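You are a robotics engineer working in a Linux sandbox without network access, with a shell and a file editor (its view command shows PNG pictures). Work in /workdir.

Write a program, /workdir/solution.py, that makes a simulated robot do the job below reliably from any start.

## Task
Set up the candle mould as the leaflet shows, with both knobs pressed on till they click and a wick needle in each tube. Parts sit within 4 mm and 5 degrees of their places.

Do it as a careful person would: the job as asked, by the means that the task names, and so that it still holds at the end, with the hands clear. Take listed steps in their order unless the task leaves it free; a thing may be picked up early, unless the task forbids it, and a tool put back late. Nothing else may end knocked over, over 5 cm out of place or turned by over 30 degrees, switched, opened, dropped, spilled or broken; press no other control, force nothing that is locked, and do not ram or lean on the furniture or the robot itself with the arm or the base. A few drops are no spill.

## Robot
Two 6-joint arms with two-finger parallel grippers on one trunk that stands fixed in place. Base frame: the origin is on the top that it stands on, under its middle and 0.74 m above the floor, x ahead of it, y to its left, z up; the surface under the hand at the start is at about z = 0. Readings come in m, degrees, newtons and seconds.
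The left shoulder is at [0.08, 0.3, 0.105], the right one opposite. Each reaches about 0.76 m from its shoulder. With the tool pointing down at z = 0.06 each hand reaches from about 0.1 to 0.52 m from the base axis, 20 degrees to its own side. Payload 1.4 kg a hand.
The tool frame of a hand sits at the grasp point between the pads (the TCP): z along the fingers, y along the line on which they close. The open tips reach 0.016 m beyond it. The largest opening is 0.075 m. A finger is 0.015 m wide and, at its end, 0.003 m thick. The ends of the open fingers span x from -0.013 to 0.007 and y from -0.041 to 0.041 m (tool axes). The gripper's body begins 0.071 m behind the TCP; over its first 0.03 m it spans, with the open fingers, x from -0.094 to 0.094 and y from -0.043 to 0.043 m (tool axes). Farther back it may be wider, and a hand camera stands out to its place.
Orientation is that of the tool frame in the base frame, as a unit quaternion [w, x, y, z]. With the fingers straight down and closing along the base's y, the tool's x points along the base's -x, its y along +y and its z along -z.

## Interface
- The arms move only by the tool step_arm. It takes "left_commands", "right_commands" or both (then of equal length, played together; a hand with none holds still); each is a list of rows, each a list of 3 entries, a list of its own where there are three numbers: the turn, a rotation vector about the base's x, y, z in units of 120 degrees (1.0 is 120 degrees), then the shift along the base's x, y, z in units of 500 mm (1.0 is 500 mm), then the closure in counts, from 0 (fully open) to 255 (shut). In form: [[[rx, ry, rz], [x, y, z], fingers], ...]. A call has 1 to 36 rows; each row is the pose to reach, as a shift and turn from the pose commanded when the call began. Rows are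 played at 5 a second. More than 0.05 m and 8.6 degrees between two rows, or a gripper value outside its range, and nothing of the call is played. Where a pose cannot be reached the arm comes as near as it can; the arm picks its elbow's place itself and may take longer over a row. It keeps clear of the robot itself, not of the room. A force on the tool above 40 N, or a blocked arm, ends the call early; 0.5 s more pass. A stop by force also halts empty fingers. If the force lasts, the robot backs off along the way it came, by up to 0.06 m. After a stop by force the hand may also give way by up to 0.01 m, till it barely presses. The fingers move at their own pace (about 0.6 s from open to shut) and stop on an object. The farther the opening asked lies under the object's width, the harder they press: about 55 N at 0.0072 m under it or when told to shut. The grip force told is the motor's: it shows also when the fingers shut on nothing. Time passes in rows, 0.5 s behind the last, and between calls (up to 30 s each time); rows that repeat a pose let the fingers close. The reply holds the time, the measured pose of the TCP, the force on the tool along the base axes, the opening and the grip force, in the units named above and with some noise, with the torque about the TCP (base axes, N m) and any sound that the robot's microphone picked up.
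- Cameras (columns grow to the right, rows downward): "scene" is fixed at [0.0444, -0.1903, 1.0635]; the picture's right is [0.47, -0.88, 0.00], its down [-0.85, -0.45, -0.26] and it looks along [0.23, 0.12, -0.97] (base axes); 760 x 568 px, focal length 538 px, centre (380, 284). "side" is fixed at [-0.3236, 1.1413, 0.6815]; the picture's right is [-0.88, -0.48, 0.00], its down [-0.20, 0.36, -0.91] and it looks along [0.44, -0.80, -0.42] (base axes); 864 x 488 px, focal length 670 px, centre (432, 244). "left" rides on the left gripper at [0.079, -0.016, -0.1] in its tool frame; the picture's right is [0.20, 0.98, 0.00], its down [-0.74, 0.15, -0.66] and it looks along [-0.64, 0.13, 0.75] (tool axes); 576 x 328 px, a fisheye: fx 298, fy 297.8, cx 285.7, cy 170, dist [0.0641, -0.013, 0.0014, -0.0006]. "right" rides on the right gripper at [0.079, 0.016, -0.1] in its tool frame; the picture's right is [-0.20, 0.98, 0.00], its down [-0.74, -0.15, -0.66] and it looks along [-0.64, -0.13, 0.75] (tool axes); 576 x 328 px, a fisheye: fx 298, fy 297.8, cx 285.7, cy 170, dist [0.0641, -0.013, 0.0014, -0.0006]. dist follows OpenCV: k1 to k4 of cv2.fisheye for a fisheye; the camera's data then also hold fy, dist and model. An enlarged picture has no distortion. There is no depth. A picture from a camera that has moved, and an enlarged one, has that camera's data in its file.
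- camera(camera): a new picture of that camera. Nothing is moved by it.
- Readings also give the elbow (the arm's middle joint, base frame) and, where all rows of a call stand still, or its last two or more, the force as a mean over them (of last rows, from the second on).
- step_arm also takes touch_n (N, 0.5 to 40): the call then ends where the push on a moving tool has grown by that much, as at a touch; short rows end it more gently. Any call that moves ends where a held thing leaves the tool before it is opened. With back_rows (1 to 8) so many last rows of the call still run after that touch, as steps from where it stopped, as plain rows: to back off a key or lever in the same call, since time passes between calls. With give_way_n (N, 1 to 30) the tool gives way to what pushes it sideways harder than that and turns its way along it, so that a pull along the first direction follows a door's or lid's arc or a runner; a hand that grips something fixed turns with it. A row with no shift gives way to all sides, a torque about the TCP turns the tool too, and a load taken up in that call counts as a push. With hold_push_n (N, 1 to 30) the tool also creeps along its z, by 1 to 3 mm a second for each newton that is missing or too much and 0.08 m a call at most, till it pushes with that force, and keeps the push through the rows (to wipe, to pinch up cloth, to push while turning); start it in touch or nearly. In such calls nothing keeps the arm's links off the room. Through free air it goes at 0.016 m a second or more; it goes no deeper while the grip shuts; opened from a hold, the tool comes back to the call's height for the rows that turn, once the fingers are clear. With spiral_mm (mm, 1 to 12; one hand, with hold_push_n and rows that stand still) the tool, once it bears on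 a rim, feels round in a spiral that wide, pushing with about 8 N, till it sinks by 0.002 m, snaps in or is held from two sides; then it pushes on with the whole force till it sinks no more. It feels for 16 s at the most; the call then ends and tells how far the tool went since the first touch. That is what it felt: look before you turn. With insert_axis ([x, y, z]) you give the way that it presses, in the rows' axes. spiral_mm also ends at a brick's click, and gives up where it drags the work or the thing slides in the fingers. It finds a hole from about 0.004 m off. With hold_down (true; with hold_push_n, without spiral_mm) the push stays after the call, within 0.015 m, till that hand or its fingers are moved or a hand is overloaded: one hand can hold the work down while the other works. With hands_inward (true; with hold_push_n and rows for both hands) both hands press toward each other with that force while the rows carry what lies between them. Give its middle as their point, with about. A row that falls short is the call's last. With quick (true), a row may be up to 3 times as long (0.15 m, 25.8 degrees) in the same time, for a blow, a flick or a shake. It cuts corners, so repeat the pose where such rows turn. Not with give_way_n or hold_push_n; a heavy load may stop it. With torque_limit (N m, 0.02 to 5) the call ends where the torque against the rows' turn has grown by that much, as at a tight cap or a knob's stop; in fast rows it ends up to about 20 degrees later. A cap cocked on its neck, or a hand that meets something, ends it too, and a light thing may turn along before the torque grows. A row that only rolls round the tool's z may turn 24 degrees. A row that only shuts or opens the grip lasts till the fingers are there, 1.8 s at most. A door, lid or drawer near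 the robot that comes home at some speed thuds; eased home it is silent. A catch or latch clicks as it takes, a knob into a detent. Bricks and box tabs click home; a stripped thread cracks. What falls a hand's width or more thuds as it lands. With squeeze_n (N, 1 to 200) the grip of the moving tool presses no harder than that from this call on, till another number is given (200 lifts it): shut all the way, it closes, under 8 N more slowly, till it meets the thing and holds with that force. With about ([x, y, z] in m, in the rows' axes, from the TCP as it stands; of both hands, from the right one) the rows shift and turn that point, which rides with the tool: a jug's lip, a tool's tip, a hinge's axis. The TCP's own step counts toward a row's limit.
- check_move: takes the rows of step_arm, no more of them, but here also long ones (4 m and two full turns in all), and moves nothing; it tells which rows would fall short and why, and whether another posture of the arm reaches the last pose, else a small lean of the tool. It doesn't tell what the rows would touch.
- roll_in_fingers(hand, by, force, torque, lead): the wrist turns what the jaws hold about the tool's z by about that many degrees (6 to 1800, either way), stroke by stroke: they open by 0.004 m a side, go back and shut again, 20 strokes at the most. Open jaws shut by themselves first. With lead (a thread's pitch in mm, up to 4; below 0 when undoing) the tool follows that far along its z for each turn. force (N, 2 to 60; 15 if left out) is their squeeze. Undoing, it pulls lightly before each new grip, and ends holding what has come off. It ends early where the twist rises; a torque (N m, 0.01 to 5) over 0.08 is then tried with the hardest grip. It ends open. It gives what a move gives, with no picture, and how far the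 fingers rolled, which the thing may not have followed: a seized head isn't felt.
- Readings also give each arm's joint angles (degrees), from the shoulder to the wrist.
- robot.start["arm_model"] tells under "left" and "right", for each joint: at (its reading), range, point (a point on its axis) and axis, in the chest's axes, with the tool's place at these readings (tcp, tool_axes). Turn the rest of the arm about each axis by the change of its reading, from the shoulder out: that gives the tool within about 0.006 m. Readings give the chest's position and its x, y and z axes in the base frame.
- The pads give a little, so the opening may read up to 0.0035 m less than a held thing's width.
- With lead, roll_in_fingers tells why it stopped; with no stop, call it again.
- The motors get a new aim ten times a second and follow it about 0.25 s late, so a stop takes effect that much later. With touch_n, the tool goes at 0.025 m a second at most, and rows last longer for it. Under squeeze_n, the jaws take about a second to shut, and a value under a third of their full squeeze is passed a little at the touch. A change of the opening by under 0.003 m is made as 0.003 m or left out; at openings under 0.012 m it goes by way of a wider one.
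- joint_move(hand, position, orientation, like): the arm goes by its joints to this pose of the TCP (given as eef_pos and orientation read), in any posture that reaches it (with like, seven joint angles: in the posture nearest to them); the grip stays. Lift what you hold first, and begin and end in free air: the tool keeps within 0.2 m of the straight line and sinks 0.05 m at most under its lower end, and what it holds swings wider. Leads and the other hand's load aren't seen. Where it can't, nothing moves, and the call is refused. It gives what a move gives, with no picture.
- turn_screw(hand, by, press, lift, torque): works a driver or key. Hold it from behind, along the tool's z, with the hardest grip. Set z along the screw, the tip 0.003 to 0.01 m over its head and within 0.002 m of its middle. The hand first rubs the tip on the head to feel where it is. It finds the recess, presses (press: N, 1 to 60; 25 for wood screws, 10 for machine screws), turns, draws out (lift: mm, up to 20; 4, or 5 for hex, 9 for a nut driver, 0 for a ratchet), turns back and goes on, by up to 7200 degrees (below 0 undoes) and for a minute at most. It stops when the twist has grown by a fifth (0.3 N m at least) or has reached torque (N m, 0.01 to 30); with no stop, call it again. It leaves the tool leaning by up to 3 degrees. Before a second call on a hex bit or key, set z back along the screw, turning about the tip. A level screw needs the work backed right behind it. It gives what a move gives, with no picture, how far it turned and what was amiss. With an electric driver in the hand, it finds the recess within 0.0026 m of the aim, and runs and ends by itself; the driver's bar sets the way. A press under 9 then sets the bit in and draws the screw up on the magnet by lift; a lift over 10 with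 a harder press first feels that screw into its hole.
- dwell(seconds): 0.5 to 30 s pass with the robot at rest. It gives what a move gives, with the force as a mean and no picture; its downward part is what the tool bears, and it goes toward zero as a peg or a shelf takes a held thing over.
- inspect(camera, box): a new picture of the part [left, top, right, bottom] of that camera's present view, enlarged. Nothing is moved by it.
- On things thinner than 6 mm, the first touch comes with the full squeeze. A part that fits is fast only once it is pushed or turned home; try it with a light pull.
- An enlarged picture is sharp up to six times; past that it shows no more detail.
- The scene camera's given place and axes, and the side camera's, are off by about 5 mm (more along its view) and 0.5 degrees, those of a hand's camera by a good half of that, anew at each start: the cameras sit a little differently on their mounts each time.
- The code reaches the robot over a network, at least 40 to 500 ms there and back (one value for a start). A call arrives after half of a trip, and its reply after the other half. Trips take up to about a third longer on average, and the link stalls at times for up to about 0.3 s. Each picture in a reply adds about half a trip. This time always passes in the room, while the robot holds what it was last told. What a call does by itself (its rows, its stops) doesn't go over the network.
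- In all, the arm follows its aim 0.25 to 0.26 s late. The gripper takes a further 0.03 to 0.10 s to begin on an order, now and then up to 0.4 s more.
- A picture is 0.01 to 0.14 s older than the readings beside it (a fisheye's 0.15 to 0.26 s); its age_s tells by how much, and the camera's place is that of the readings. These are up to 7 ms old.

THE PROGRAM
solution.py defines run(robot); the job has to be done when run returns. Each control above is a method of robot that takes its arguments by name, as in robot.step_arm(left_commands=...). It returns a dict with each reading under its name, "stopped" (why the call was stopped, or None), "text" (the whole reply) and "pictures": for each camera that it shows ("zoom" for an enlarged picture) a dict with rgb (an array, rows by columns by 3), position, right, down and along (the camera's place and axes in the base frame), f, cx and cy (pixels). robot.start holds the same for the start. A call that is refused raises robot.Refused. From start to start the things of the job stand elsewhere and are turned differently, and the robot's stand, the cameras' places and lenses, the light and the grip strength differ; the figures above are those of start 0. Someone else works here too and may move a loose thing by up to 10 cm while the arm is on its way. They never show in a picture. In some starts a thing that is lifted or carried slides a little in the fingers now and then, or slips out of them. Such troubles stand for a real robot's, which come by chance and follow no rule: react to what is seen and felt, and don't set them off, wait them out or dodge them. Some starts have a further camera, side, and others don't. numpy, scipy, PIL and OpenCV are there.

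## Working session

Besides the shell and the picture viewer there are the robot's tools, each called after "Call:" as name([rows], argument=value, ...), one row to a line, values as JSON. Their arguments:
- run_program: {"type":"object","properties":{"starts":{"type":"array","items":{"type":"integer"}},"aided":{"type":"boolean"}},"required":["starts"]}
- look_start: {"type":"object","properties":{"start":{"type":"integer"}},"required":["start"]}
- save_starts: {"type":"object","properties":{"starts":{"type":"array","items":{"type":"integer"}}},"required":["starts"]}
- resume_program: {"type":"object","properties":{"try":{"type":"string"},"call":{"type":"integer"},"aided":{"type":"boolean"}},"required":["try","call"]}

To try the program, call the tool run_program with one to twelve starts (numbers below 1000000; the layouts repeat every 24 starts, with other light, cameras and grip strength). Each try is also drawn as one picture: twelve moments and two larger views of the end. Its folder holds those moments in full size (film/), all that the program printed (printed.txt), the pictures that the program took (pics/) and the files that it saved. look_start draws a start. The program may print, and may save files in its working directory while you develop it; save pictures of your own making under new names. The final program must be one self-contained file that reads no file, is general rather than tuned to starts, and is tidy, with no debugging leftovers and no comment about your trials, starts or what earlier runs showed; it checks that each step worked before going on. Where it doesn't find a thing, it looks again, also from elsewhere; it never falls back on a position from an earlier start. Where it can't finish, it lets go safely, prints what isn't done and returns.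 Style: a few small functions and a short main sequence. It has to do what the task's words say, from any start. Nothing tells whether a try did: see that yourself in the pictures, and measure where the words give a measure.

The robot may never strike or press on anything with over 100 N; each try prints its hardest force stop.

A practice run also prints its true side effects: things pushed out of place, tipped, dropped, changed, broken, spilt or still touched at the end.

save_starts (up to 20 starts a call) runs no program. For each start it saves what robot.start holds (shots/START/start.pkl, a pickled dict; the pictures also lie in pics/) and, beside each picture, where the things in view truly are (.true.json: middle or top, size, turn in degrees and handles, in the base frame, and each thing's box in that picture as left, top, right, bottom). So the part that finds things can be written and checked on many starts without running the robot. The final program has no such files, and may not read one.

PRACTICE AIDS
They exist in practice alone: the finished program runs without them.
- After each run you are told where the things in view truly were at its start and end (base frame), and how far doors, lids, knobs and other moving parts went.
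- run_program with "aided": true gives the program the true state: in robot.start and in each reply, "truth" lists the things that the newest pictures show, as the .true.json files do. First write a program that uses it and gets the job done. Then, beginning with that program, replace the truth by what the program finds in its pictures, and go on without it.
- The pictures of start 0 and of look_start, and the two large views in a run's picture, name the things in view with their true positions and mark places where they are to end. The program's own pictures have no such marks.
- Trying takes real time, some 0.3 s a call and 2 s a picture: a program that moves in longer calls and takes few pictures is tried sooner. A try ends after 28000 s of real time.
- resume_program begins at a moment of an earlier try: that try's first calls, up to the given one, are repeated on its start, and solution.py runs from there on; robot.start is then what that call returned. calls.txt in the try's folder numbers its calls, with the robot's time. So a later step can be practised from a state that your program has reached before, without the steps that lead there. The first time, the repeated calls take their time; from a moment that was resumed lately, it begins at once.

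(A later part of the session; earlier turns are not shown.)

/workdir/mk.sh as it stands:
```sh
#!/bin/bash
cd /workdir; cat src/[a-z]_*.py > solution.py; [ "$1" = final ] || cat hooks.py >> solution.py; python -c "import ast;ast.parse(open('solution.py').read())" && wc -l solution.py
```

```bash
cd /workdir && cat src/e_arm.py src/f_world.py
```

```text
# ---------------------------------------------------------------- moving an arm

# how far an arm may differ from its readings: for each joint its zero, its sag under the hand, its backlash and
# its play from move to move (degrees); then the poses of the arm's foot and of the hand's camera (mm, radians)
ARM_ERRORS = np.array([[0.3, 0.5, 0.5, 2.5, 1.2, 3], [0, 0.1, 0.1, 0.3, 0.3, 0.3], [0.12, 0.05, 0.05, 0.12, 0.12, 0.12],
                       [0.08, 0.05, 0.05, 0.07, 0.07, 0.07], [14, 10, 3, 0.006, 0.022, 0.012],
                       [3, 3, 3, 0.0045, 0.0045, 0.0045]])
WIDEST, MOST_LEAD = 75, 3.5


class Trouble(Exception):
    """A step did not work."""


class Arm:
    """One arm. Postures are joint readings; poses are where the links truly are, as far as that is known."""

    def __init__(self, robot, name, belief):
        self.robot, self.name, self.side, self.belief = robot, name, SIDES[name], belief
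        self.block = belief.block(ARM_ERRORS.size)
        self.joints, self.lead, self.drag, self.opening = np.zeros(6), np.zeros(6), 0, WIDEST
        self.sounds, self.failures = '', []
        self.read(robot.start)
        self.aim = self.joints

    def read(self, reply):
        place, (w, *xyz) = reply[self.name + '_eef_pos'], reply[self.name + '_orientation']
        joints = joints_for(self.side, pose(1000 * np.array(place), Rotation.from_quat([*xyz, w]).as_matrix()))[0]
        self.belief.forget(np.arange(18, 24) + self.block.start, np.exp(-abs(joints - self.joints) / 3))
        self.joints, self.gap = joints, 1000 * reply[self.name + '_finger_gap']
        self.force = np.array(reply[self.name + '_force'])
        self.sounds += str(reply.get('heard') or '')

    def errors(self, states=None):
        values = (self.belief.mean if states is None else states)[..., self.block]
        return np.moveaxis(values.reshape(*values.shape[:-1], 6, 6) * ARM_ERRORS, -2, 0)

    def bend(self, joints, errors):
        """By how much the joints truly stand beyond these readings."""
        frames = links(self.side, joints)
        weight = apply(frames[6], [-30, 0, -105])
        lever = np.stack([np.cross(frame[..., :3, axis], frame[..., :3, 3] - weight)[..., 2]
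                          for frame, axis in zip(frames, JOINT_AXES)], -1) * joint_signs(self.side)
        load = np.tanh(lever / 5) + self.drag * np.eye(6)[0]
        return errors[0] + errors[1] * lever / 100 + errors[2] * load + errors[3]

    def foot(self, errors):
        return twisted(np.eye(4), errors[4], shoulder(self.side))

    def links(self, joints, states=None):
        errors = self.errors(states)
        return links(self.side, joints + self.bend(joints, errors), self.foot(errors))

    def solve(self, tool):
        """The postures that truly give these poses, and how many degrees they keep from any limit."""
        errors = self.errors()
        true, margin = joints_for(self.side, inverse(self.foot(errors)) @ tool)
        joints = true - self.bend(true - errors[0], errors)
        return joints, np.minimum(margin, joint_margin(joints))

    def tool(self, states=None):
        return self.links(self.joints, states)[6]

    def things(self):
        return arm_things(self.side, self.links(self.joints), self.gap)

    def picture(self, box=(75, 0, 500, 270)):
        """A view from the hand's camera, and the function that gives that camera's true pose."""
        self.read(self.robot.dwell(seconds=0.5))
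        view = View(self.robot.inspect(camera=self.name, box=list(box))['pictures']['zoom'])
        mount = inverse(links(self.side, self.joints)[6]) @ view.frame
        return view, lambda states: self.tool(states) @ twisted(mount, self.errors(states)[5], mount[:3, 3])

    def command(self, aims):
        """Sends these postures as the motors' aims."""
        aims = np.clip(aims, *JOINT_RANGE)
        aims = np.vstack([steps_between(self.side, *pair, 35) for pair in zip([self.aim, *aims], aims)])
        fingers = int(round(255 * (1 - self.opening / WIDEST)))
        for rows in np.array_split(aims, len(aims) // 24 + 1):
            twists = twist_between(links(self.side, self.aim)[6], links(self.side, rows)[6])
            reply = self.robot.step_arm(**{self.name + '_commands': [
                [(twist[3:] / np.radians(120)).tolist(), (twist[:3] / 500).tolist(), fingers] for twist in twists]})
            self.read(reply)
            self.aim = rows[-1]
            if reply['stopped'] or 'out of reach' in reply['text']:
                self.aim, self.lead = self.joints, np.zeros(6)
                raise Trouble(f'the {self.name} arm {reply["stopped"] or "fell short"}')

    def follow(self, path, gain=0.7):
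        """Goes through these postures, and learns how far the aims have to lead the soft joints."""
        for change in np.diff(np.r_[self.joints[0], path[:, 0]]):
            self.drag = np.clip(self.drag + np.sign(change) * (change / 0.15) ** 2, -1, 1)
        self.command(path + self.lead)
        self.lead = np.clip(self.lead + gain * (path[-1] - self.joints), -MOST_LEAD, MOST_LEAD)

    def can_reach(self, tool):
        return self.solve(tool)[1] > -3

    def reach(self, tool, gain=0.7):
        self.follow(steps_between(self.side, self.aim - self.lead, self.solve(tool)[0], 15), gain)

    def glide(self, goal, step=12, gain=0.7, strain=35):
        """Moves the tool in a straight line, so many mm a call, and tells whether it got there.

        It eases off where it is held back till its aim is strain mm ahead of it, or till it pushes hard.
        """
        start, lead, wound = self.tool(), self.lead, 0
        twist = twist_between(start, goal)
        count, way = int(max(length(twist[:3]) / step, np.degrees(length(twist[3:])) / 4)) + 1, unit(twist[:3])
        for share in np.arange(1, count + 12) / count:
            tool = twisted(start, min(share, 1) * twist, start[:3, 3])
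            if not self.can_reach(tool):
                return False
            self.reach(tool, gain)
            behind = (tool - self.tool())[:3, 3] @ way
            if share >= 1 and behind < 3:
                return True
            if behind + wound > strain or (behind > 2 and -self.force @ way > 22) or (share >= 1 and not gain):
                break
            lead, wound = (self.lead, 0) if behind < 2 else (lead, wound + gain * behind)
        self.lead = lead
        self.reach(pose(-behind * way) @ tool, 0)
        return False

    def rise(self, height, *how):
        return self.glide(shift(z=height) @ self.tool(), *how)

    def miss(self, goal, points=np.zeros((1, 3))):
        """How far these points, which ride with the tool, are from their goal; height counts less."""
        return length((apply(self.tool(), points) - apply(goal, points)) * [1, 1, 0.4]).max()

    def settle(self, goal, within, tries, points=np.zeros((1, 3))):
        """Corrects the tool's pose in free air till the points are so near to their places."""
        lead = self.lead
        for _ in range(tries if self.can_reach(goal) else 0):
            if self.miss(goal, points) > within:
                self.reach(goal, 0.5)
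        if self.miss(goal, points) > within + 3:
            self.lead = lead
            self.reach(self.tool(), 0)
            raise Trouble(f'the {self.name} hand does not get to its place')

    def set_fingers(self, opening):
        self.opening = np.clip(opening, 0, WIDEST)
        self.command(np.array([self.aim] * 2))


# ---------------------------------------------------------------- keeping track of the parts

# the leaflet's steps in their order: the kind of part and its place on the base (y, z)
STEPS = [('plate', 0, POST_TOP)] + [(name, sign * y, z) for name, y, z in (
    ('knob', PEG_Y, PLATE_TOP), ('thick tube', THICK_Y, TUBE_FOOT), ('slim tube', SLIM_Y, TUBE_FOOT),
    ('red needle', THICK_Y, TUBE_FOOT + 33), ('blue needle', SLIM_Y, TUBE_FOOT + 33)) for sign in (1, -1)]
# the heights over its place at which each kind of part is lined up, just before it enters a hole
GATES = {'plate': [30], 'knob': [18], 'thick tube': [82, 58], 'slim tube': [82, 58],
         'red needle': [90, 14], 'blue needle': [90, 14]}
KIT = ['plate'] + 2 * ['thick tube'] + 2 * ['knob'] + 2 * ['slim tube'] + 2 * ['red needle'] + 2 * ['blue needle']
NESTS = {'slim tube': SLIM_NESTS, 'blue needle': NEEDLE_NESTS}
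END_FOR_END = shift(z=135) @ UPENDED


class Part:
    """A loose thing. Its pose is uncertain, or unknown; while it is held, it is kept in the tool's axes."""

    def __init__(self, name, belief):
        self.name, self.model, self.belief = name, Thing(name, np.eye(4)), belief
        self.block, self.slot, self.hand, self.known = belief.block(6), None, None, False

    def expect(self, frame, place, degrees, hand=None):
        """Starts anew from this pose, which may be off by so many mm and degrees."""
        self.belief.forget(self.block)
        self.known, self.hand, self.rest, self.room = True, hand, frame, freedom(place, degrees)
        self.pivot = apply(frame, GRIPS[self.name].spots[0])

    def expect_resting(self, frame):
        self.expect(frame, [3, 3, 1.5], [2, 2, 3])

    def expect_in_hand(self, frame, hand):
        self.expect(frame, [1.2, 0.6, 1.2], [1, 1.5, 1], hand)

    def lose(self):
        self.known, self.hand, self.slot = False, None, None

    def own_frame(self, states=None):
        mix = (self.belief.mean if states is None else states)[..., self.block]
        return twisted(self.rest, mix @ self.room, self.pivot)

    def frame(self, states=None):
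        return self.hand.tool(states) @ self.own_frame(states) if self.hand else self.own_frame(states)

    def thing(self):
        return self.model.at(self.frame())

    def offset(self, other):
        """By how many mm and degrees the part is off the other's pose, turns that make no difference aside."""
        own = self.thing()
        axes = [2, 1] if self.name == 'plate' else [2]
        agreement = (own.frame[:3, axes] * other.frame[:3, axes]).sum(0)
        return length(own.middle - other.middle), np.degrees(np.arccos(min(agreement[0], *abs(agreement), 1)))

    def sits_in(self, slot):
        """Whether the part is all the way down in the slot, whose holes leave it a little play."""
        return abs(self.thing().middle - slot.middle)[2] < 4.5 and max(self.offset(slot)) < 7


class World:
    """The arms, the fixed things and the parts. Poses are reckoned from where the fixtures were first seen."""

    def __init__(self, robot):
        self.robot, self.belief = robot, Belief()
        self.arms = [Arm(robot, name, self.belief) for name in SIDES]
        self.parts = [Part(name, self.belief) for name in KIT]
        self.scene_block = self.belief.block(6)
        self.origin, self.fixtures, self.slots, self.leaflet, self.stand = None, [], [], [], stand_things()
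        self.misses, self.tried = [], []

    def load(self, arm):
        return next((part for part in self.parts if part.hand is arm), None)

    def loose(self, name=None):
        """The known parts, or those of one kind, that are neither held nor home."""
        return [part for part in self.parts if part.known and not part.slot and not part.hand and name in (None, part.name)]

    def open_slots(self):
        return [slot for slot in self.slots if all(part.slot is not slot for part in self.parts)]

    def things(self, *without):
        """All known things but the given parts and arms."""
        return (self.leaflet + self.fixtures + self.stand
                + [part.thing() for part in self.parts if part.known and part not in without]
                + [thing for arm in self.arms if arm not in without for thing in arm.things()])

    def scene_picture(self):
        """A view from the scene camera at twice its size, and the function that gives that camera's true pose."""
        rows, columns = (size // 2 for size in self.robot.start['pictures']['scene']['rgb'].shape[:2])
        tiles = [[self.robot.inspect(camera='scene', box=[x, y, x + columns, y + rows])['pictures']['zoom']
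                  for x in (0, columns)] for y in (0, rows)]
        view = View(dict(tiles[0][0], rgb=np.vstack([np.hstack([tile['rgb'] for tile in row]) for row in tiles])))
        given = view.frame
        return view, lambda states: twisted(given, states[..., self.scene_block] @ freedom(7, 0.4), given[:3, 3])

    def see_fixtures(self, view, cameras, trials=2000):
        """Learns where the camera is from the fixtures and from the parts that are already in their places."""
        placed = [part for part in self.parts if part.slot]
        shapes = [SHAPES['fixtures']]
        for part in placed:
            _, y, z = (inverse(self.origin) @ part.slot.frame)[:3, 3]
            shapes.append(part.model.shape + ([z, 0, y, 0, 0] * 2 + [0, 0]))
        return self.belief.observe(view, cameras, lambda states: self.origin, np.vstack(shapes),
                                   lambda: [thing for thing in self.things(*placed) if thing not in self.fixtures],
                                   0.45, trials=trials)

    def see_fingers(self, arm, view, cameras):
        hand = hand_shape(arm.side) + finger_shape(arm.gap, UNKNOWN, FINGER[:3])
        return self.belief.observe(view, cameras, arm.tool, finger_shape(arm.gap, STEEL, FINGER[2:]),
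                                   lambda: [Thing('hand', arm.tool(), hand)], 0.4, freedom(0.8, 0.3))

    def see_part(self, part, view, cameras):
        return self.belief.observe(view, cameras, part.frame, part.model.shape, lambda: self.things(part), 0.45)

    def see_better(self, part, view, cameras, quality, frames, room, pivot):
        """Seeks the part round these poses, and takes it to be there if that fits clearly better than quality."""
        frames = list(frames) + [part.frame() @ END_FOR_END] * ('tube' in part.name)
        fits = [Fit(view, [part.model.at(frame)], self.things(part), room, pivot, part.model.spacing) for frame in frames]
        marks = [fit.quality * min(fit.seen / 100, 1) for fit in fits]
        if max(marks) < max(quality + 0.1, 0.58):
            return quality
        frame = fits[np.argmax(marks)].motion @ frames[np.argmax(marks)]
        if part.hand:
            part.expect_in_hand(inverse(part.hand.tool()) @ frame, part.hand)
        else:
            part.expect(frame, 1.5, 1.5)
        return self.see_part(part, view, cameras)

    def confirm(self, arm, part):
        """Finds the pose of a resting part with the hand's camera, and tells whether it is there or hidden."""
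        view, cameras = arm.picture()
        self.see_fixtures(view, cameras)
        start = part.thing()
        shown, whole = (len(Edges(view, [start], others, 3).points) for others in (self.things(part), []))
        if shown <= 0.3 * whole:
            return True
        quality = self.see_part(part, view, cameras)
        for room in (freedom([10, 10, 1], [1, 1, 8]), freedom([6, 6, 9], 6)):
            quality = self.see_better(part, view, cameras, quality, [start.frame], room, start.middle)
        return quality > 0

    def check_load(self, part):
        """Finds how the part lies in the fingers: as it was gripped, unless it is seen to have slid or swung."""
        arm = part.hand
        view, cameras = arm.picture()
        self.see_fixtures(view, cameras)
        part.expect_in_hand(part.rest, arm)
        quality, tool = self.see_part(part, view, cameras), arm.tool()
        frames = tool @ turn(1, [0] if quality > 0.65 else np.arange(-90, 91, 15)) @ part.rest
        self.see_better(part, view, cameras, quality, frames, freedom([8, 0.5, 8], [1, 6, 1], tool[:3, :3]), tool[:3, 3])

    def find_fixtures(self, view):
        found, sure = Search(view, self.things()).find('fixtures', [])
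        if sure > 0.45:
            self.origin = shift(*found.frame[:2, 3]) @ pose((0, 0, 0), found.frame[:3, :3])
            self.fixtures = [Thing(name, self.origin) for name in FIXTURES]
            self.slots = [Thing(name, self.origin @ shift(0, y, z)) for name, y, z in STEPS]

    def review(self, view):
        """Gives up the parts that are gone from their places, and finds the leaflet."""
        things = {part: part.thing() for part in self.parts if part.known}
        search = Search(view, self.things(*things) + list(things.values()))
        for part, thing in things.items():
            if search.lacks(thing):
                part.lose()
        if all(map(search.lacks, self.leaflet)):
            found, sure = Search(view, self.things()[len(self.leaflet):]).find('leaflet', [])
            self.leaflet = [found] if sure > 0.35 else self.leaflet

    def seek_missing(self, view, cameras):
        search = Search(view, self.things())
        for part in self.parts:
            if not part.known:
                self.seek(part, search, cameras)

    def survey(self):
        """Looks over the table with the scene camera."""
        view, cameras = self.scene_picture()
        if not self.fixtures:
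            self.find_fixtures(view)
        if self.fixtures:
            self.see_fixtures(view, cameras)
            self.review(view)
            self.seek_missing(view, cameras)

    def seek(self, part, search, cameras):
        """Looks for a part in its holder, in the places that are being filled, and on the table."""
        frames = [self.origin @ shift(*spot, NEST_FLOOR) for spot in NESTS.get(part.name, [])]
        frames += [shift(z=height) @ slot.frame for slot in self.open_slots()[:2] for height in (0, 12, 24)
                   if slot.name == part.name and slot in self.tried]
        things = [thing for thing in map(part.model.at, frames)
                  if all(length(thing.middle - other.middle) > 10 for other in search.known if other.name == part.name)]
        options = [search.check(thing, freedom([1.5, 1.5, 0], [2, 2, 0])) for thing in things]
        found, sure = max(options, key=lambda option: option[1], default=(None, 0))
        if sure < 0.4:
            found, sure = search.find(part.name, [thing for thing in search.known if thing.name in SHAPES], self.misses)
            sure -= 0.1
        if sure > 0.4:
            part.expect_resting(found.frame)
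            self.see_part(part, search.view, cameras)
            search.add(part.thing())
```

```bash
cd /workdir && cat src/g_plan.py src/h_travel.py
```

```text
# ---------------------------------------------------------------- choosing how to hold a part

class Grips:
    """The ways to hold a kind of part: poses of the tool in its axes, each with a cost.

    The fingers close across the width at one of the spots, lean by up to tilt degrees from the part's axis
    (best by under lean), and reach by one of the depths beyond the spot. A long part had better not be seen end on.
    """

    def __init__(self, name, width, spots, tilt, lean, depths):
        self.width, self.spots = width, np.array(spots, float)
        ways = [(spot, angle, depth) for spot in self.spots for angle in range(-tilt, tilt + 1, 10) for depth in depths]
        across = turn(2, 90 if name == 'plate' else 0)
        tools = np.array([pose(spot) @ across @ turn(1, angle) @ turn(0, 180) @ shift(2, 0, depth - 16)
                          for spot, angle, depth in ways])
        costs = np.array([(length(spot - self.spots[0]) / 70) ** 2 + min(angle ** 2 / lean ** 2, 4) + 3 / depth
                          for spot, angle, depth in ways])
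        if 'tube' in name or 'needle' in name:
            costs += 5 * np.maximum(unit(apply(tools, camera_place(0)) - self.spots[0])[:, 2], 0) ** 10
        clear = clearance([Thing(name, np.eye(4))], tools, hand_balls(0, width + 8), table=-1e3) > 2.3
        self.tools, self.costs = tools[clear], costs[clear]
        self.spins = turn(2, np.arange(0, 360, 180 if name == 'plate' else 15))


TUBE_SPOTS = [(0, 0, z) for z in (102, 109, 80, 55)]
PLATE_SPOTS = [(0, y, 7) for y in (0, -22, 22, -45, 45, -68, 68, -90, 90)]
GRIPS = {'plate': Grips('plate', 48, PLATE_SPOTS, 60, 45, (1.5, 4, 8)),
         'knob': Grips('knob', 25.8, [(0, 0, 21)], 180, 35, (5, 8, 12)),
         'thick tube': Grips('thick tube', 31, TUBE_SPOTS, 130, 80, (8, 12)),
         'slim tube': Grips('slim tube', 24, TUBE_SPOTS, 130, 80, (8, 12)),
         'red needle': Grips('red needle', 14.8, [(0, 0, 101)], 110, 80, (2.5, 5, 8)),
         'blue needle': Grips('blue needle', 14.8, [(0, 0, 101)], 110, 80, (2.5, 5, 8))}
LIFT, DEAR, TOO_DEAR = 55, 7, 25


def shortfall(value, wanted, scale):
    return (np.maximum(wanted - value, 0) / scale) ** 2


def way_up(thing, things):
    """How far the thing has to rise to come free, and whether something lies over it."""
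    heights = np.arange(0, 125, 5)
    room = clearance(things, shift(z=heights) @ thing.frame, thing.balls(), table=-1e3)
    rise = max(LIFT, heights[np.argmax(room > 8)])
    return rise, room[0] > -8 and room[heights <= rise].min() < min(room[0], 0) - 4


class Holds:
    """For each arm and grip, the cheapest pose in which the hand holds the thing and can lift it free.

    wanted marks the pairs of arm and grip that are worth working out; with held, that grip is the only one.
    """

    def __init__(self, arms, thing, things, wanted=True, held=None):
        self.arms, self.thing, self.things, grips = arms, thing, things, GRIPS[thing.name]
        self.grips, self.grip_costs = (grips.tools, grips.costs) if held is None else (held[None], np.zeros(1))
        self.rise, covered = way_up(thing, things)
        frame = thing.frame if thing.name == 'plate' else along(thing.axis, thing.frame[:3, 3])
        tools = frame @ grips.spins @ self.grips[:, None]
        costs = np.full((len(arms), *tools.shape[:2]), np.inf)
        level = (abs(tools[..., 2, 1]) < 0.55) & (tools[..., 2, 2] < 0.1) & (not covered)
        for arm, cost, fit in zip(arms, costs, np.broadcast_to(np.asarray(wanted)[..., None] & level, costs.shape)):
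            cost[fit] = self.rate(arm, tools[fit])
        self.costs, self.tools = costs.min(-1), tools[np.arange(len(tools)), costs.argmin(-1)]
        self.usable, self.cheapest = self.costs < TOO_DEAR, (self.costs + self.grip_costs).min(initial=np.inf)

    def rate(self, arm, tools):
        """What speaks against each pose: too little room, joints near their limits, a slant, a blocked view,
        and nearness to a pose that has failed."""
        joints, margin = arm.solve(shift(z=np.linspace(0, self.rise, 4))[:, None] @ tools)
        margin, costs = margin.min(0), np.full(len(tools), np.inf)
        reached = margin > 2
        tools, balls = tools[reached], hand_balls(arm.side, GRIPS[self.thing.name].width + 10)
        room = arm_clearance(arm.links(joints[:, reached]), self.things, balls, 12, -4).min(0)
        sight = np.linspace(tools[:, :3, 3], apply(tools, camera_place(arm.side)) + 40 * Z, 12)[2:]
        view = clearance(self.things, pose(sight), np.zeros((1, 4)), 10, -1e3).min(0)
        costs[reached] = (shortfall(room, 10, 3) + shortfall(margin[reached], 12, 5) + (tools[:, 2, 1] / 0.3) ** 2
                          + np.minimum(shortfall(view, 9, 5), 5))
        for failure in arm.failures:
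            costs[reached] += 6 * np.exp(-((twist_between(failure, tools) / [25, 25, 25, 0.4, 0.4, 0.4]) ** 2).sum(-1))
        return costs


class Move:
    """The cheapest way to take a thing in one of the first holds and to set it down in one of the second."""

    def __init__(self, take, put):
        costs = take.grip_costs + take.costs + put.costs
        best = np.unravel_index(costs.argmin(), costs.shape)
        self.cost, self.arm, self.grip = costs[best], take.arms[best[0]], take.grips[best[1]]
        self.start, self.tool, self.rise, self.target = take.thing, take.tools[best], take.rise, put.thing


def free_spots(name, things, count=60):
    """The thing at places on the table that have room all round them."""
    random = np.random.default_rng(len(things))
    stances = [on_table(name, stance) for stance in LOOKS[name][1][:2 if name == 'knob' else 1]]
    places = random.uniform([150, -380, 0], [450, 380, 360], (30 * count, 3))
    spots = [stances[k % len(stances)] for k in range(len(places))]
    frames = shift(*places.T[:2]) @ turn(2, places[:, 2]) @ np.array([spot.frame for spot in spots])
    room = clearance(things, frames, stances[0].balls(), 60, -1e3)
    return [stances[0].at(frames[k]) for k in np.argsort(-np.minimum(room, 45), kind='stable')[:count] if room[k] > 15]


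def detour(take, put, things):
    """The first of two moves that bring a thing to its goal by way of the table, with the cost of both."""
    options = []
    for spot in free_spots(take.thing.name, things):
        between = Holds(take.arms, spot, things, take.usable | put.usable)
        options.append(Move(take, between))
        options[-1].cost += Move(between, put).cost
        if options[-1].cost < take.cheapest + put.cheapest + 4:
            break
    return min((move for move in options if move.cost < 2 * TOO_DEAR), key=lambda move: move.cost, default=None)


# ---------------------------------------------------------------- getting about

def steps_up(arm, joints, things, balls):
    """Postures that raise the tool straight up from these joints, as long as it needs and gains room by that."""
    path, margin = arm.solve(shift(z=np.arange(0, 61, 12)) @ arm.links(joints)[6])
    room = arm_clearance(arm.links(path), things, balls, 40)
    useful = (margin[1:] > 3) & (room[1:] > room[:-1] - 1) & (room[:-1] < 35)
    return np.vstack([joints, path[1:1 + np.cumprod(useful).sum()]])


def travel(world, arm, posture):
    """Takes the arm, with its load, through free air to that posture."""
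    load, balls = world.load(arm), hand_balls(arm.side, max(arm.gap, arm.opening))
    if load:
        own = load.model.balls()
        balls = np.vstack([balls, np.c_[apply(load.own_frame(), own[:, :3]), own[:, 3]]])
    things = world.things(arm, load)
    out, back = (steps_up(arm, joints, things, balls) for joints in (arm.joints, posture))
    paths = (route(arm, out[-1], back[-1], things, balls, room) for room in (25, 12, 4))
    path = next((path for path in paths if path is not None), None)
    if path is None:
        raise Trouble(f'there is no free way for the {arm.name} arm')
    arm.follow(np.vstack([out, path, back[::-1]]))


def travel_to(world, arm, tool):
    posture, margin = arm.solve(tool)
    if margin < 0:
        raise Trouble('a pose is out of reach')
    travel(world, arm, posture)


def park(world, arms, posture=PARK):
    for arm in arms:
        if abs(arm.joints - posture).max() > 3:
            travel(world, arm, posture)


def viewpoints(world, arm, targets, count):
    """Unlike postures, well clear of everything, in which the hand's camera sees one of the targets."""
    postures = np.random.default_rng(0).uniform([-75, -35, 35, -50, 30, -100], [75, 75, 150, 80, 150, 100], (30000, 6))
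    tools = arm.links(postures)[6]
    sights = targets[:, None] - apply(tools, camera_place(arm.side))
    aimed = (unit(sights) * (tools[:, :3, :3] @ unit(np.array([-0.45, -0.1 * arm.side, 0.9])))).sum(-1) > 0.9
    postures = postures[(aimed & (length(sights) < 340)).any(0) & (tools[:, 2, 3] > 170) & (tools[:, 2, 2] < -0.3)][:400]
    postures = postures[arm_clearance(arm.links(postures), world.things(arm), hand_balls(arm.side, WIDEST), 50) > 45]
    chosen = [CARRY]
    while len(postures) and len(chosen) <= count:
        apart = length(postures[:, None] - chosen).min(1)
        chosen.append(postures[apart.argmax() if chosen[1:] else apart.argmin()])
    return chosen[1:]


def calibrate(world, arm):
    """Learns how the arm differs from its readings, by looking at the fixtures and at its own fingers."""
    looks = 0
    for posture in viewpoints(world, arm, np.array([thing.middle for thing in world.fixtures[:3]]), 10):
        travel(world, arm, posture)
        picture = arm.picture()
        world.see_fingers(arm, *picture)
        looks += world.see_fixtures(*picture, 2000 if looks else 8000) > 0
        if looks == 4:
            return park(world, [arm])
    raise Trouble(f'the {arm.name} hand could not be located')


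def look_round(world):
    """Surveys the table with the arms out of the way, and with the arms elsewhere while something is missing."""
    for posture in (PARK, CARRY):
        park(world, world.arms, posture)
        world.survey()
        if all(part.known for part in world.parts):
            break
    park(world, world.arms)


def search_by_hand(world, name):
    """Looks over the table with the hands' cameras till such a part is found."""
    for arm in world.arms:
        park(world, world.arms)
        for x, y in ((200, 60), (470, 60), (470, 350), (230, 400)):
            for posture in viewpoints(world, arm, np.array([[x, -arm.side * y, 0]]), 1):
                travel(world, arm, posture)
                picture = arm.picture()
                world.see_fixtures(*picture)
                world.seek_missing(*picture)
                if world.loose(name):
                    return
    raise Trouble(f'no {name} is found')


def prepare(world):
    """Swings the arms aside, finds the things and locates both hands among them."""
    for arm in world.arms:
        arm.follow(np.vstack([steps_between(arm.side, arm.joints, CARRY), steps_between(arm.side, CARRY, PARK)]))
    look_round(world)
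    if not world.fixtures:
        raise Trouble('the base of the rack is not found')
    for arm in world.arms:
        calibrate(world, arm)
```

```bash
cd /workdir && cat src/i_job.py hooks.py lg.sh
```

```text
# ---------------------------------------------------------------- handling a part

def best_opening(world, arm, part, tool, spare):
    """The opening, of those that leave so much to spare round the part, that keeps the most room on both sides."""
    width, frames = GRIPS[part.name].width, shift(z=np.arange(0, LIFT, 10)) @ tool
    return width + max(spare, key=lambda more: min(more / 2, clearance(
        world.things(arm, part), frames, hand_balls(arm.side, width + more), 15, -1e3).min()))


def grips(arm, part):
    return -5 < arm.gap - GRIPS[part.name].width < 2


def sight(world, part, move):
    """Comes down over the part, looking where it truly lies till it lies still. Gives the pose for the grip."""
    arm, relative = move.arm, inverse(move.start.frame) @ move.tool
    holds = Holds([], move.start, world.things(part, *world.arms))
    travel_to(world, arm, shift(z=LIFT) @ move.tool)
    part.expect_resting(part.frame())
    for height in [LIFT] + 8 * [22]:
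        before = part.thing()
        arm.glide(shift(z=height) @ before.frame @ relative, 20)
        if not world.confirm(arm, part):
            world.misses.append(before)
            part.lose()
            raise Trouble(f'the {part.name} is not where it was')
        planned, now = holds.rate(arm, np.array([move.tool, part.frame() @ relative]))
        if now > planned + 6 or part.offset(move.start)[1] > 15:
            raise Trouble(f'the {part.name} does not lie as planned')
        if height < LIFT and part.offset(before)[0] < 1.5:
            break
        if height < LIFT:
            part.expect_resting(part.frame())
    return part.frame() @ relative


def take(world, part, move):
    """Grips the part."""
    arm = move.arm
    arm.set_fingers(best_opening(world, arm, part, move.tool, (8, 11, 14, 18, 24)))
    tool = sight(world, part, move)
    try:
        arm.settle(shift(z=22) @ tool, 1.5, 3)
        if arm.glide(tool, 6, strain=12):
            arm.settle(tool, 1, 2)
        elif arm.miss(tool) > 3:
            raise Trouble(f'the fingers did not get round the {part.name}')
        arm.set_fingers(0)
        if not grips(arm, part):
            raise Trouble(f'the fingers missed the {part.name}')
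    except Trouble:
        arm.failures.append(tool)
        raise
    part.expect_in_hand(inverse(move.grip), arm)


def line_up(world, part, goal, height, within):
    """Brings the held part to a pose, with its points of that height so near, looking again after each correction."""
    arm, ends = part.hand, np.array([[0, PEG_Y, 0], [0, -PEG_Y, 0]] if part.name == 'plate' else [height * Z])
    if not arm.glide(goal @ inverse(part.own_frame()), 10, strain=14):
        raise Trouble(f'the {part.name} is held up')
    for _ in range(5):
        world.check_load(part)
        tool, points = goal @ inverse(part.own_frame()), apply(part.own_frame(), ends)
        if arm.miss(tool, points) < within:
            return
        arm.settle(tool, 0.8 * within, 5, points)


def slide_down(arm, seat, slack):
    """Lets the tool down to the height of its seat, and tells whether it got that near. If not, it wiggles."""
    for push in (7, 12, 12):
        arm.rise(seat - push - arm.tool()[2, 3], 4, 0, 12)
        if arm.tool()[2, 3] < seat + slack:
            return True
        angles = np.arange(13) * np.pi / 3
        arm.follow(arm.solve(shift(4 * np.cos(angles), 4 * np.sin(angles), -7) @ arm.tool())[0], 0)
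    return False


def press(arm):
    """Pushes straight down, harder and harder, till something clicks; without a click, it tries a light pull."""
    rest, arm.sounds = arm.aim, ''
    for depth in range(5, 100, 5):
        arm.command(joints_for(arm.side, shift(z=-depth) @ links(arm.side, rest)[6])[0][None])
        clicked = 'snap' in arm.sounds or 'click' in arm.sounds
        if clicked or length(arm.force) > 34:
            break
    arm.command(steps_between(arm.side, arm.aim, rest, 15))
    loose, arm.sounds = not clicked and arm.rise(10, 4, 0.7, 16), ''
    if loose:
        raise Trouble('the knob did not click')


def lower(world, part, goal, gates):
    """Lines the held part up at each of the heights over its goal, and lets it down there."""
    arm = part.hand
    world.check_load(part)
    for gate in gates:
        line_up(world, part, shift(z=gate) @ goal, gates[0] - gate, 1 if gate == gates[-1] else 2)
    tool = goal @ inverse(part.own_frame())
    arm.glide(shift(z=gates[-1] - 12 if gates else 4) @ tool, 2.5 if gates else 10, 0.5, 12)
    if not slide_down(arm, tool[2, 3], 6 if part.name == 'knob' else 4):
        raise Trouble(f'the {part.name} did not go down')


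def release(world, part, frame, slot):
    """Lets go of the part, which should now rest at that pose, and takes the hand up."""
    arm = part.hand
    part.expect_resting(frame)
    part.slot = slot
    arm.set_fingers(best_opening(world, arm, part, arm.tool(), (8, 11, 14)))
    arm.rise(22, 8)
    arm.rise(LIFT - 22, 20)


def let_go(world, arm):
    """Lowers what the hand still holds till it rests on something, opens the hand and takes it up."""
    if part := world.load(arm):
        if grips(arm, part):
            arm.rise(-arm.tool()[2, 3], 8, 0, 12)
            part.expect_resting(part.frame())
        else:
            part.lose()
    if not arm.opening:
        arm.set_fingers(arm.gap + 12)
    arm.rise(np.clip(200 - arm.tool()[2, 3], 0, 40), 8)


def put(world, part, target):
    """Carries the held part to the target, lets go there and looks how it has come to rest."""
    arm, slot = part.hand, target if target in world.slots else None
    world.check_load(part)
    holds = Holds([arm], target, world.things(part, *world.arms), held=inverse(part.own_frame()))
    if holds.cheapest > 2 * TOO_DEAR:
        raise Trouble(f'the {part.name} cannot be set down as it is held')
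    tool = holds.tools[0, 0]
    goal, fast = tool @ part.own_frame(), slot and part.name == 'knob'
    travel_to(world, arm, shift(z=holds.rise) @ tool)
    try:
        lower(world, part, goal, GATES[part.name] if slot else [])
        if fast:
            press(arm)
    except Trouble:
        arm.failures.append(tool)
        if not arm.rise(max(tool[2, 3] + holds.rise - arm.tool()[2, 3], 0), 6, 0.7, 20):
            let_go(world, arm)
        raise
    release(world, part, goal, slot)
    if not fast and not world.confirm(arm, part):
        raise Trouble(f'the {part.name} is not seen where it was put')
    if slot and not part.sits_in(slot):
        part.slot = None
        raise Trouble(f'the {part.name} does not sit right')


def spot_aside(world, part):
    """A free place on the table where the part can be set down as it is held."""
    things = world.things(part, *world.arms) + world.slots
    options = [Holds([part.hand], spot, things, held=inverse(part.own_frame())) for spot in free_spots(part.name, things)]
    if not options:
        raise Trouble('there is no free place')
    return min(options, key=lambda holds: holds.cheapest).thing


def carry(world, part, move):
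    """Makes one move. A knob that is on its peg is only pressed; a part that does not go in is set aside."""
    arm, target = move.arm, move.target
    park(world, [other for other in world.arms if other is not arm])
    take(world, part, move)
    world.tried.append(target)
    if part.name == 'knob' and target in world.slots and part.sits_in(target):
        press(arm)
        return release(world, part, target.frame, target)
    if not arm.rise(move.rise):
        arm.failures.append(move.tool)
        raise Trouble(f'the {part.name} does not come free')
    for attempt in range(5):
        try:
            return put(world, part, target if attempt < 3 else spot_aside(world, part))
        except Trouble as trouble:
            if not part.hand or not grips(arm, part) or attempt == 4:
                raise
            print(trouble)


# ---------------------------------------------------------------- the job

PATIENCE = 10  # so many moves and troubles in a row may pass without one more part coming home


def move_aside(world, part):
    things = world.things(part, *world.arms)
    take_holds = Holds(world.arms, part.thing(), things)
    slot = next(slot for slot in world.open_slots() if slot.name == part.name)
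    return detour(take_holds, Holds(world.arms, slot, world.fixtures + world.leaflet + world.stand), things + world.slots)


def move_home(world, parts, slot):
    """The part that is easiest to take to the slot, and the move that takes it there or first to a better place."""
    options = []
    for part in parts:
        things = world.things(part, *world.arms)
        options.append((Holds(world.arms, part.thing(), things), Holds(world.arms, slot, things), part))
    take_holds, put_holds, part = min(options, key=lambda pair: min(Move(*pair[:2]).cost, pair[0].cheapest + 2 * DEAR))
    move = Move(take_holds, put_holds)
    if move.cost > take_holds.cheapest + put_holds.cheapest + DEAR:
        other = detour(take_holds, put_holds, take_holds.things + world.slots)
        if other and other.cost + 2 < move.cost:
            return part, other
    return part, move


def distance(part, thing):
    return clearance([thing], part.frame(), part.model.balls(), 150, -1e3)


def shut_in(world, part, slot):
    """Whether the part lies in the slot's way or would be much harder to take once the slot is filled."""
    if part.name == slot.name or distance(part, slot) > 100:
        return False
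    things = world.things(part, *world.arms)
    now, later = (Holds(world.arms, part.thing(), others).cheapest for others in (things, things + [slot]))
    return now < TOO_DEAR and (distance(part, slot) < 5 or later > now + DEAR)


def next_move(world, slot):
    """The part to move next so as to fill the slot, and its move."""
    if not world.loose(slot.name):
        search_by_hand(world, slot.name)
    for part in world.loose():
        if shut_in(world, part, slot) and (move := move_aside(world, part)):
            return part, move
    parts = world.loose(slot.name)
    wanted, move = move_home(world, [part for part in parts if distance(part, slot) < 0] or parts, slot)
    if move.cost < 2 * TOO_DEAR:
        return wanted, move
    for part in sorted(world.loose(), key=lambda part: distance(part, wanted.thing())):
        if part is not wanted and distance(part, wanted.thing()) < 60 and (move := move_aside(world, part)):
            return part, move
    raise Trouble(f'there is no way to hold the {slot.name}')


def recover(world):
    """Frees the hands and finds out how things stand."""
    for arm in world.arms:
        let_go(world, arm)
    look_round(world)


def heed_pops(world):
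    """After a pop, no knob counts as fast."""
    for arm in world.arms:
        for part in world.parts:
            if part.name == 'knob' and 'pop' in arm.sounds:
                part.slot = None
        arm.sounds = ''


def assemble(world):
    """Fills the slots in their order. It looks round after each trouble and at the end."""
    troubled, patience, fewest = False, PATIENCE, len(STEPS)
    while patience:
        try:
            heed_pops(world)
            if troubled or not world.open_slots():
                recover(world)
            if not world.open_slots():
                return
            troubled = False
            carry(world, *next_move(world, world.open_slots()[0]))
        except Trouble as trouble:
            print(trouble)
            troubled = True
        patience = PATIENCE if len(world.open_slots()) < fewest else patience - 1
        fewest = min(fewest, len(world.open_slots()))


def run(robot):
    world = World(robot)
    try:
        prepare(world)
        assemble(world)
    except Trouble as trouble:
        print(trouble)
    for arm in world.arms:
        with suppress(Trouble):
            let_go(world, arm)
        with suppress(Trouble):
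            park(world, [arm])
    missing = [slot.name for slot in world.open_slots()] if world.slots else KIT
    print('Not in place: ' + ', '.join(missing) if missing else 'The candle mould is set up.')


# ======================= development hooks
import time as _time, traceback as _tb, os as _os
from PIL import Image as _Image
np.set_printoptions(precision=1, suppress=True, linewidth=220)
_S = dict(n=0, truth={}, world=None, t0=_time.time(), depth=0, last=None)
_KIND = {'rack plate': 'plate', 'black knob': 'knob', 'thick mould tube': 'thick tube', 'slim mould tube': 'slim tube', 'red wick needle': 'red needle', 'blue wick needle': 'blue needle'}
_LOG = open('log.txt', 'w')
def _log(*a): print('  ' * _S['depth'] + ' '.join(str(x) for x in a), file=_LOG, flush=True)
class _Robot:
    def __init__(s, r): s.r = r; s.start = r.start; s.Refused = r.Refused; s.calls = 0
    def __getattr__(s, k):
        def f(**kw):
            o = getattr(s.r, k)(**kw); s.calls += 1
            if o.get('truth'): _watch(o['truth']); _S['last'] = o['truth']
            if _S.get('tape') is not None: _S['tape'].append(_packed(o))
            extra = [l for l in o['text'].split('\n') if any(w in l for w in ('reach', 'sound', 'heard', 'click', 'thud', 'spiral', 'push'))]
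            if 'hold_push_n' in kw: _log(o['text'], list(o))
            if o.get('stopped') or extra: _log('!! call', s.calls, k, o.get('stopped'), extra)
            return o
        return f
def _packed(o):
    return dict(o, pictures={k: dict(p, rgb=cv2.imencode('.png', p['rgb'])[1]) for k, p in o.get('pictures', {}).items()})
def _watch(T):
    w = _S['world']; busy = {p.name for p in w.parts if p.hand} if w else set()
    for t in T:
        key = t.get('id', t['name']); c = np.array(t['centre']) * 1000; olds = _S['truth'].setdefault(t['name'], [])
        if olds and _KIND.get(t['name']) not in busy and min(length(c - o) for o in olds) > 1.9 and len(olds) >= (2 if t['name'] in _KIND and 'plate' not in t['name'] else 1):
            _log('** new place', t['name'], c, 'tilt', t.get('tilt'), 'nearest old %.0f' % min(length(c - o) for o in olds))
        if not olds or min(length(c - o) for o in olds) > 1.9: olds.append(c)
def _state(w):
    return dict(mean=w.belief.mean, spread=w.belief.spread, origin=w.origin, leaflet=[t.frame for t in w.leaflet], shift=_S.get('shift'),
                tried=[w.slots.index(s) for s in w.tried if s in w.slots], misses=[(t.name, t.frame) for t in w.misses],
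                arms=[{k: getattr(a, k) for k in ('joints', 'lead', 'drag', 'opening', 'gap', 'aim', 'failures')} for a in w.arms],
                parts=[dict({k: getattr(p, k, None) for k in ('known', 'rest', 'room', 'pivot')}, slot=p.slot and w.slots.index(p.slot), hand=p.hand and w.arms.index(p.hand)) for p in w.parts])
def _taped(name):
    f = getattr(World, name)
    def g(w, *a):
        import pickle
        d = dict(name=name, state=_state(w), n=_S['n'] + 1, args=[('part', w.parts.index(x)) if isinstance(x, Part) else ('arm', w.arms.index(x)) if isinstance(x, Arm) else ('', x) for x in a])
        _S['tape'] = []
        try: return f(w, *a)
        finally: pickle.dump(dict(d, tape=_S['tape']), open('d%03d.pkl' % d['n'], 'wb')); _S['tape'] = None
    setattr(World, name, g)
for _n in ('confirm', 'check_load', 'scene_picture'): _taped(_n)
def _true_err(part):
    T = _S['last']
    if not T or 'shift' not in _S: return ''
    m = apply(_S['shift'], part.thing().middle); c = [t for t in T if _KIND.get(t['name']) == part.name]
    if not c: return ''
    t = min(c, key=lambda t: length(np.array(t['centre']) * 1000 - m))
    return 'err %s true %s yaw %s tilt %s' % (m - np.array(t['centre']) * 1000, apply(inverse(_S['shift'] @ _S['world'].origin), np.array(t['centre']) * 1000), t['yaw'], t['tilt'])
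def _say(a):
    if isinstance(a, Part): return a.name + str(apply(inverse(_S['world'].origin), a.thing().middle).round()) if a.known else a.name
    if isinstance(a, Arm): return a.name
    if isinstance(a, Thing): return 'to' + str(apply(inverse(_S['world'].origin), a.middle).round())
    if isinstance(a, Move): return 'move(%s cost %.1f lean %.0f at %s)' % (a.arm.name, a.cost, np.degrees(np.arctan2(-a.grip[:2, 2].sum(), -a.grip[2, 2])), a.grip[:3, 3]) + _say(a.target)
    if isinstance(a, (str, int, float)): return '%.4g' % a if isinstance(a, float) else str(a)
    return ''
def _trace(name, owner=None):
    f = getattr(owner, name) if owner else globals()[name]
    def g(*a, **k):
        _log('>', name, *[_say(x) for x in a], 'call', _S['robot'].calls, 't%.0f' % (_time.time() - _S['t0'])); _S['depth'] += 1
        try:
            r = f(*a, **k)
            if isinstance(r, Move): _log('=', _say(r))
            elif r is not None and name in ('press', 'slide_down'): _log('=', r, 'z %.1f' % a[0].tool()[2, 3])
            return r
        except Trouble as e: _log('TROUBLE', e); raise
        finally: _S['depth'] -= 1
    setattr(owner, name, g) if owner else globals().__setitem__(name, g)
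for _n in TRACE if 'TRACE' in globals() else ('calibrate', 'take', 'put', 'move_home', 'move_aside', 'detour', 'line_up', 'lower', 'slide_down', 'let_go', 'press', 'release', 'look_round', 'search_by_hand', 'spot_aside', 'carry'):
    if _n in globals(): _trace(_n)
_trace('survey', World)
_Fit = Fit
class Fit(_Fit):
    def __init__(s, *a, **k): _Fit.__init__(s, *a, **k); _S['fit'] = s
def _draw(view, fit):
    im = view.__dict__.setdefault('_im', view.rgb.copy())
    if '_n' not in view.__dict__: _S['n'] += 1; view._n = _S['n']
    if hasattr(fit, 'found') and len(fit.found) == len(fit.edges.points):
        for p, ok in zip(fit.edges.view.project(fit.edges.points), fit.found):
            cv2.circle(im, tuple(np.round(p * 16).astype(int).tolist()), 13, (0, 255, 0) if ok else (255, 0, 255), -1, cv2.LINE_AA, 4)
    _Image.fromarray(im).save('v%03d.jpg' % view._n, quality=88)
    return view._n
def _seen(name):
    f = getattr(World, name)
    def g(w, *a, **k):
        view = next(x for x in a if isinstance(x, View)); part = a[0] if isinstance(a[0], Part) else None
        before = [x.tool() for x in w.arms]; p0 = part.frame() if part else None
        r = f(w, *a, **k); fit = _S['fit']; n = _draw(view, fit)
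        d = max((twist_between(b, x.tool()) for b, x in zip(before, w.arms)), key=length)
        if part: d = twist_between(p0 @ pose(part.model.middle), part.frame() @ pose(part.model.middle))
        _log('v%d' % n, name[4:], part.name if part else '', 'ok' if r else 'FAIL', 'q%.2f' % fit.quality, 'len%.0f' % fit.seen, 'moved', d[:3], np.degrees(d[3:]), _true_err(part) if part else '')
        return r
    setattr(World, name, g)
for _n in ('see_fixtures', 'see_part', 'see_fingers'): _seen(_n)
_ff = World.find_fixtures
def _find_fixtures(w, view):
    _ff(w, view); _S['world'] = w; T = _S['robot'].start.get('truth')
    if T and w.fixtures:
        sl = np.mean([t['centre'] for t in _S['last'] if t['name'].startswith('slim')], 0) * 1000
        _S['shift'] = shift(sl[0] + 21, sl[1] - 260, 0) @ inverse(w.origin)
World.find_fixtures = _find_fixtures
_glide = Arm.glide
def _g(a, goal, *x, **k):
    s = twist_between(a.tool(), goal); r = _glide(a, goal, *x, **k); d = twist_between(goal, a.tool())
    _log('glide' if r else 'glide held', s[:3], 'off', d[:3], np.degrees(d[3:]), 'F', a.force, 'gap %.1f' % a.gap, 'lead %.1f' % abs(a.lead).max(), 'call', _S['robot'].calls); return r
Arm.glide = _g
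_settle = Arm.settle
def _s(a, goal, within, tries, *x):
    c = _S['robot'].calls; m = a.miss(goal, *x); _settle(a, goal, within, tries, *x)
    _log('settle %.1f -> %.1f in %d' % (m, a.miss(goal, *x), _S['robot'].calls - c))
Arm.settle = _s
_cmd = Arm.command
def _c(a, aims, **k):
    r = _cmd(a, aims, **k)
    if _tb.extract_stack()[-2].name not in ('follow', 'press'):
        _log('cmd', _tb.extract_stack()[-2].name, 'lag', (links(a.side, a.joints)[6] - links(a.side, a.aim)[6])[:3, 3], 'z %.1f' % a.tool()[2, 3], 'F', a.force, 'gap %.1f' % a.gap, 'call', _S['robot'].calls)
    return r
Arm.command = _c
_run = run
def run(robot):
    _S['robot'] = _Robot(robot)
    try: _run(_S['robot'])
    except Exception: _log(_tb.format_exc()); print(_tb.format_exc()[-400:])
    _log('end t%.0f' % (_time.time() - _S['t0']))
_rv = World.review
def _r(w, view):
    k = [p for p in w.parts if p.known]; l = list(w.leaflet); _rv(w, view)
    if [p for p in k if not p.known]: _log('lost', [p.name for p in k if not p.known])
    if l != w.leaflet or not l: _log('leaflet', [t.middle for t in w.leaflet], [t['centre'] for t in _S['last'] or [] if 'leaflet' in t['name']])
World.review = _r
#!/bin/bash
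# lg.sh RUN_startN from-pattern nlines width [skip]: compact log view
awk "/$2/{f=1} f" /workdir/runs/$1/log.txt | grep -v "fixtures  ok\|^ *settle\|^ *cmd\|^ *glide \[" | sed 's/^ *//; s/  */ /g; s/ call [0-9]* t[0-9]*$//; s/\[ /[/g; s/\. / /g; s/\.\]/]/g; s/ needle/N/g; s/ part / /' | cut -c1-${4:-150} | tail -n +${5:-1} | head -${3:-60}
```

```bash
cd /workdir && ./mk.sh && cp -r src src_v3
```

```text
1820 solution.py
```

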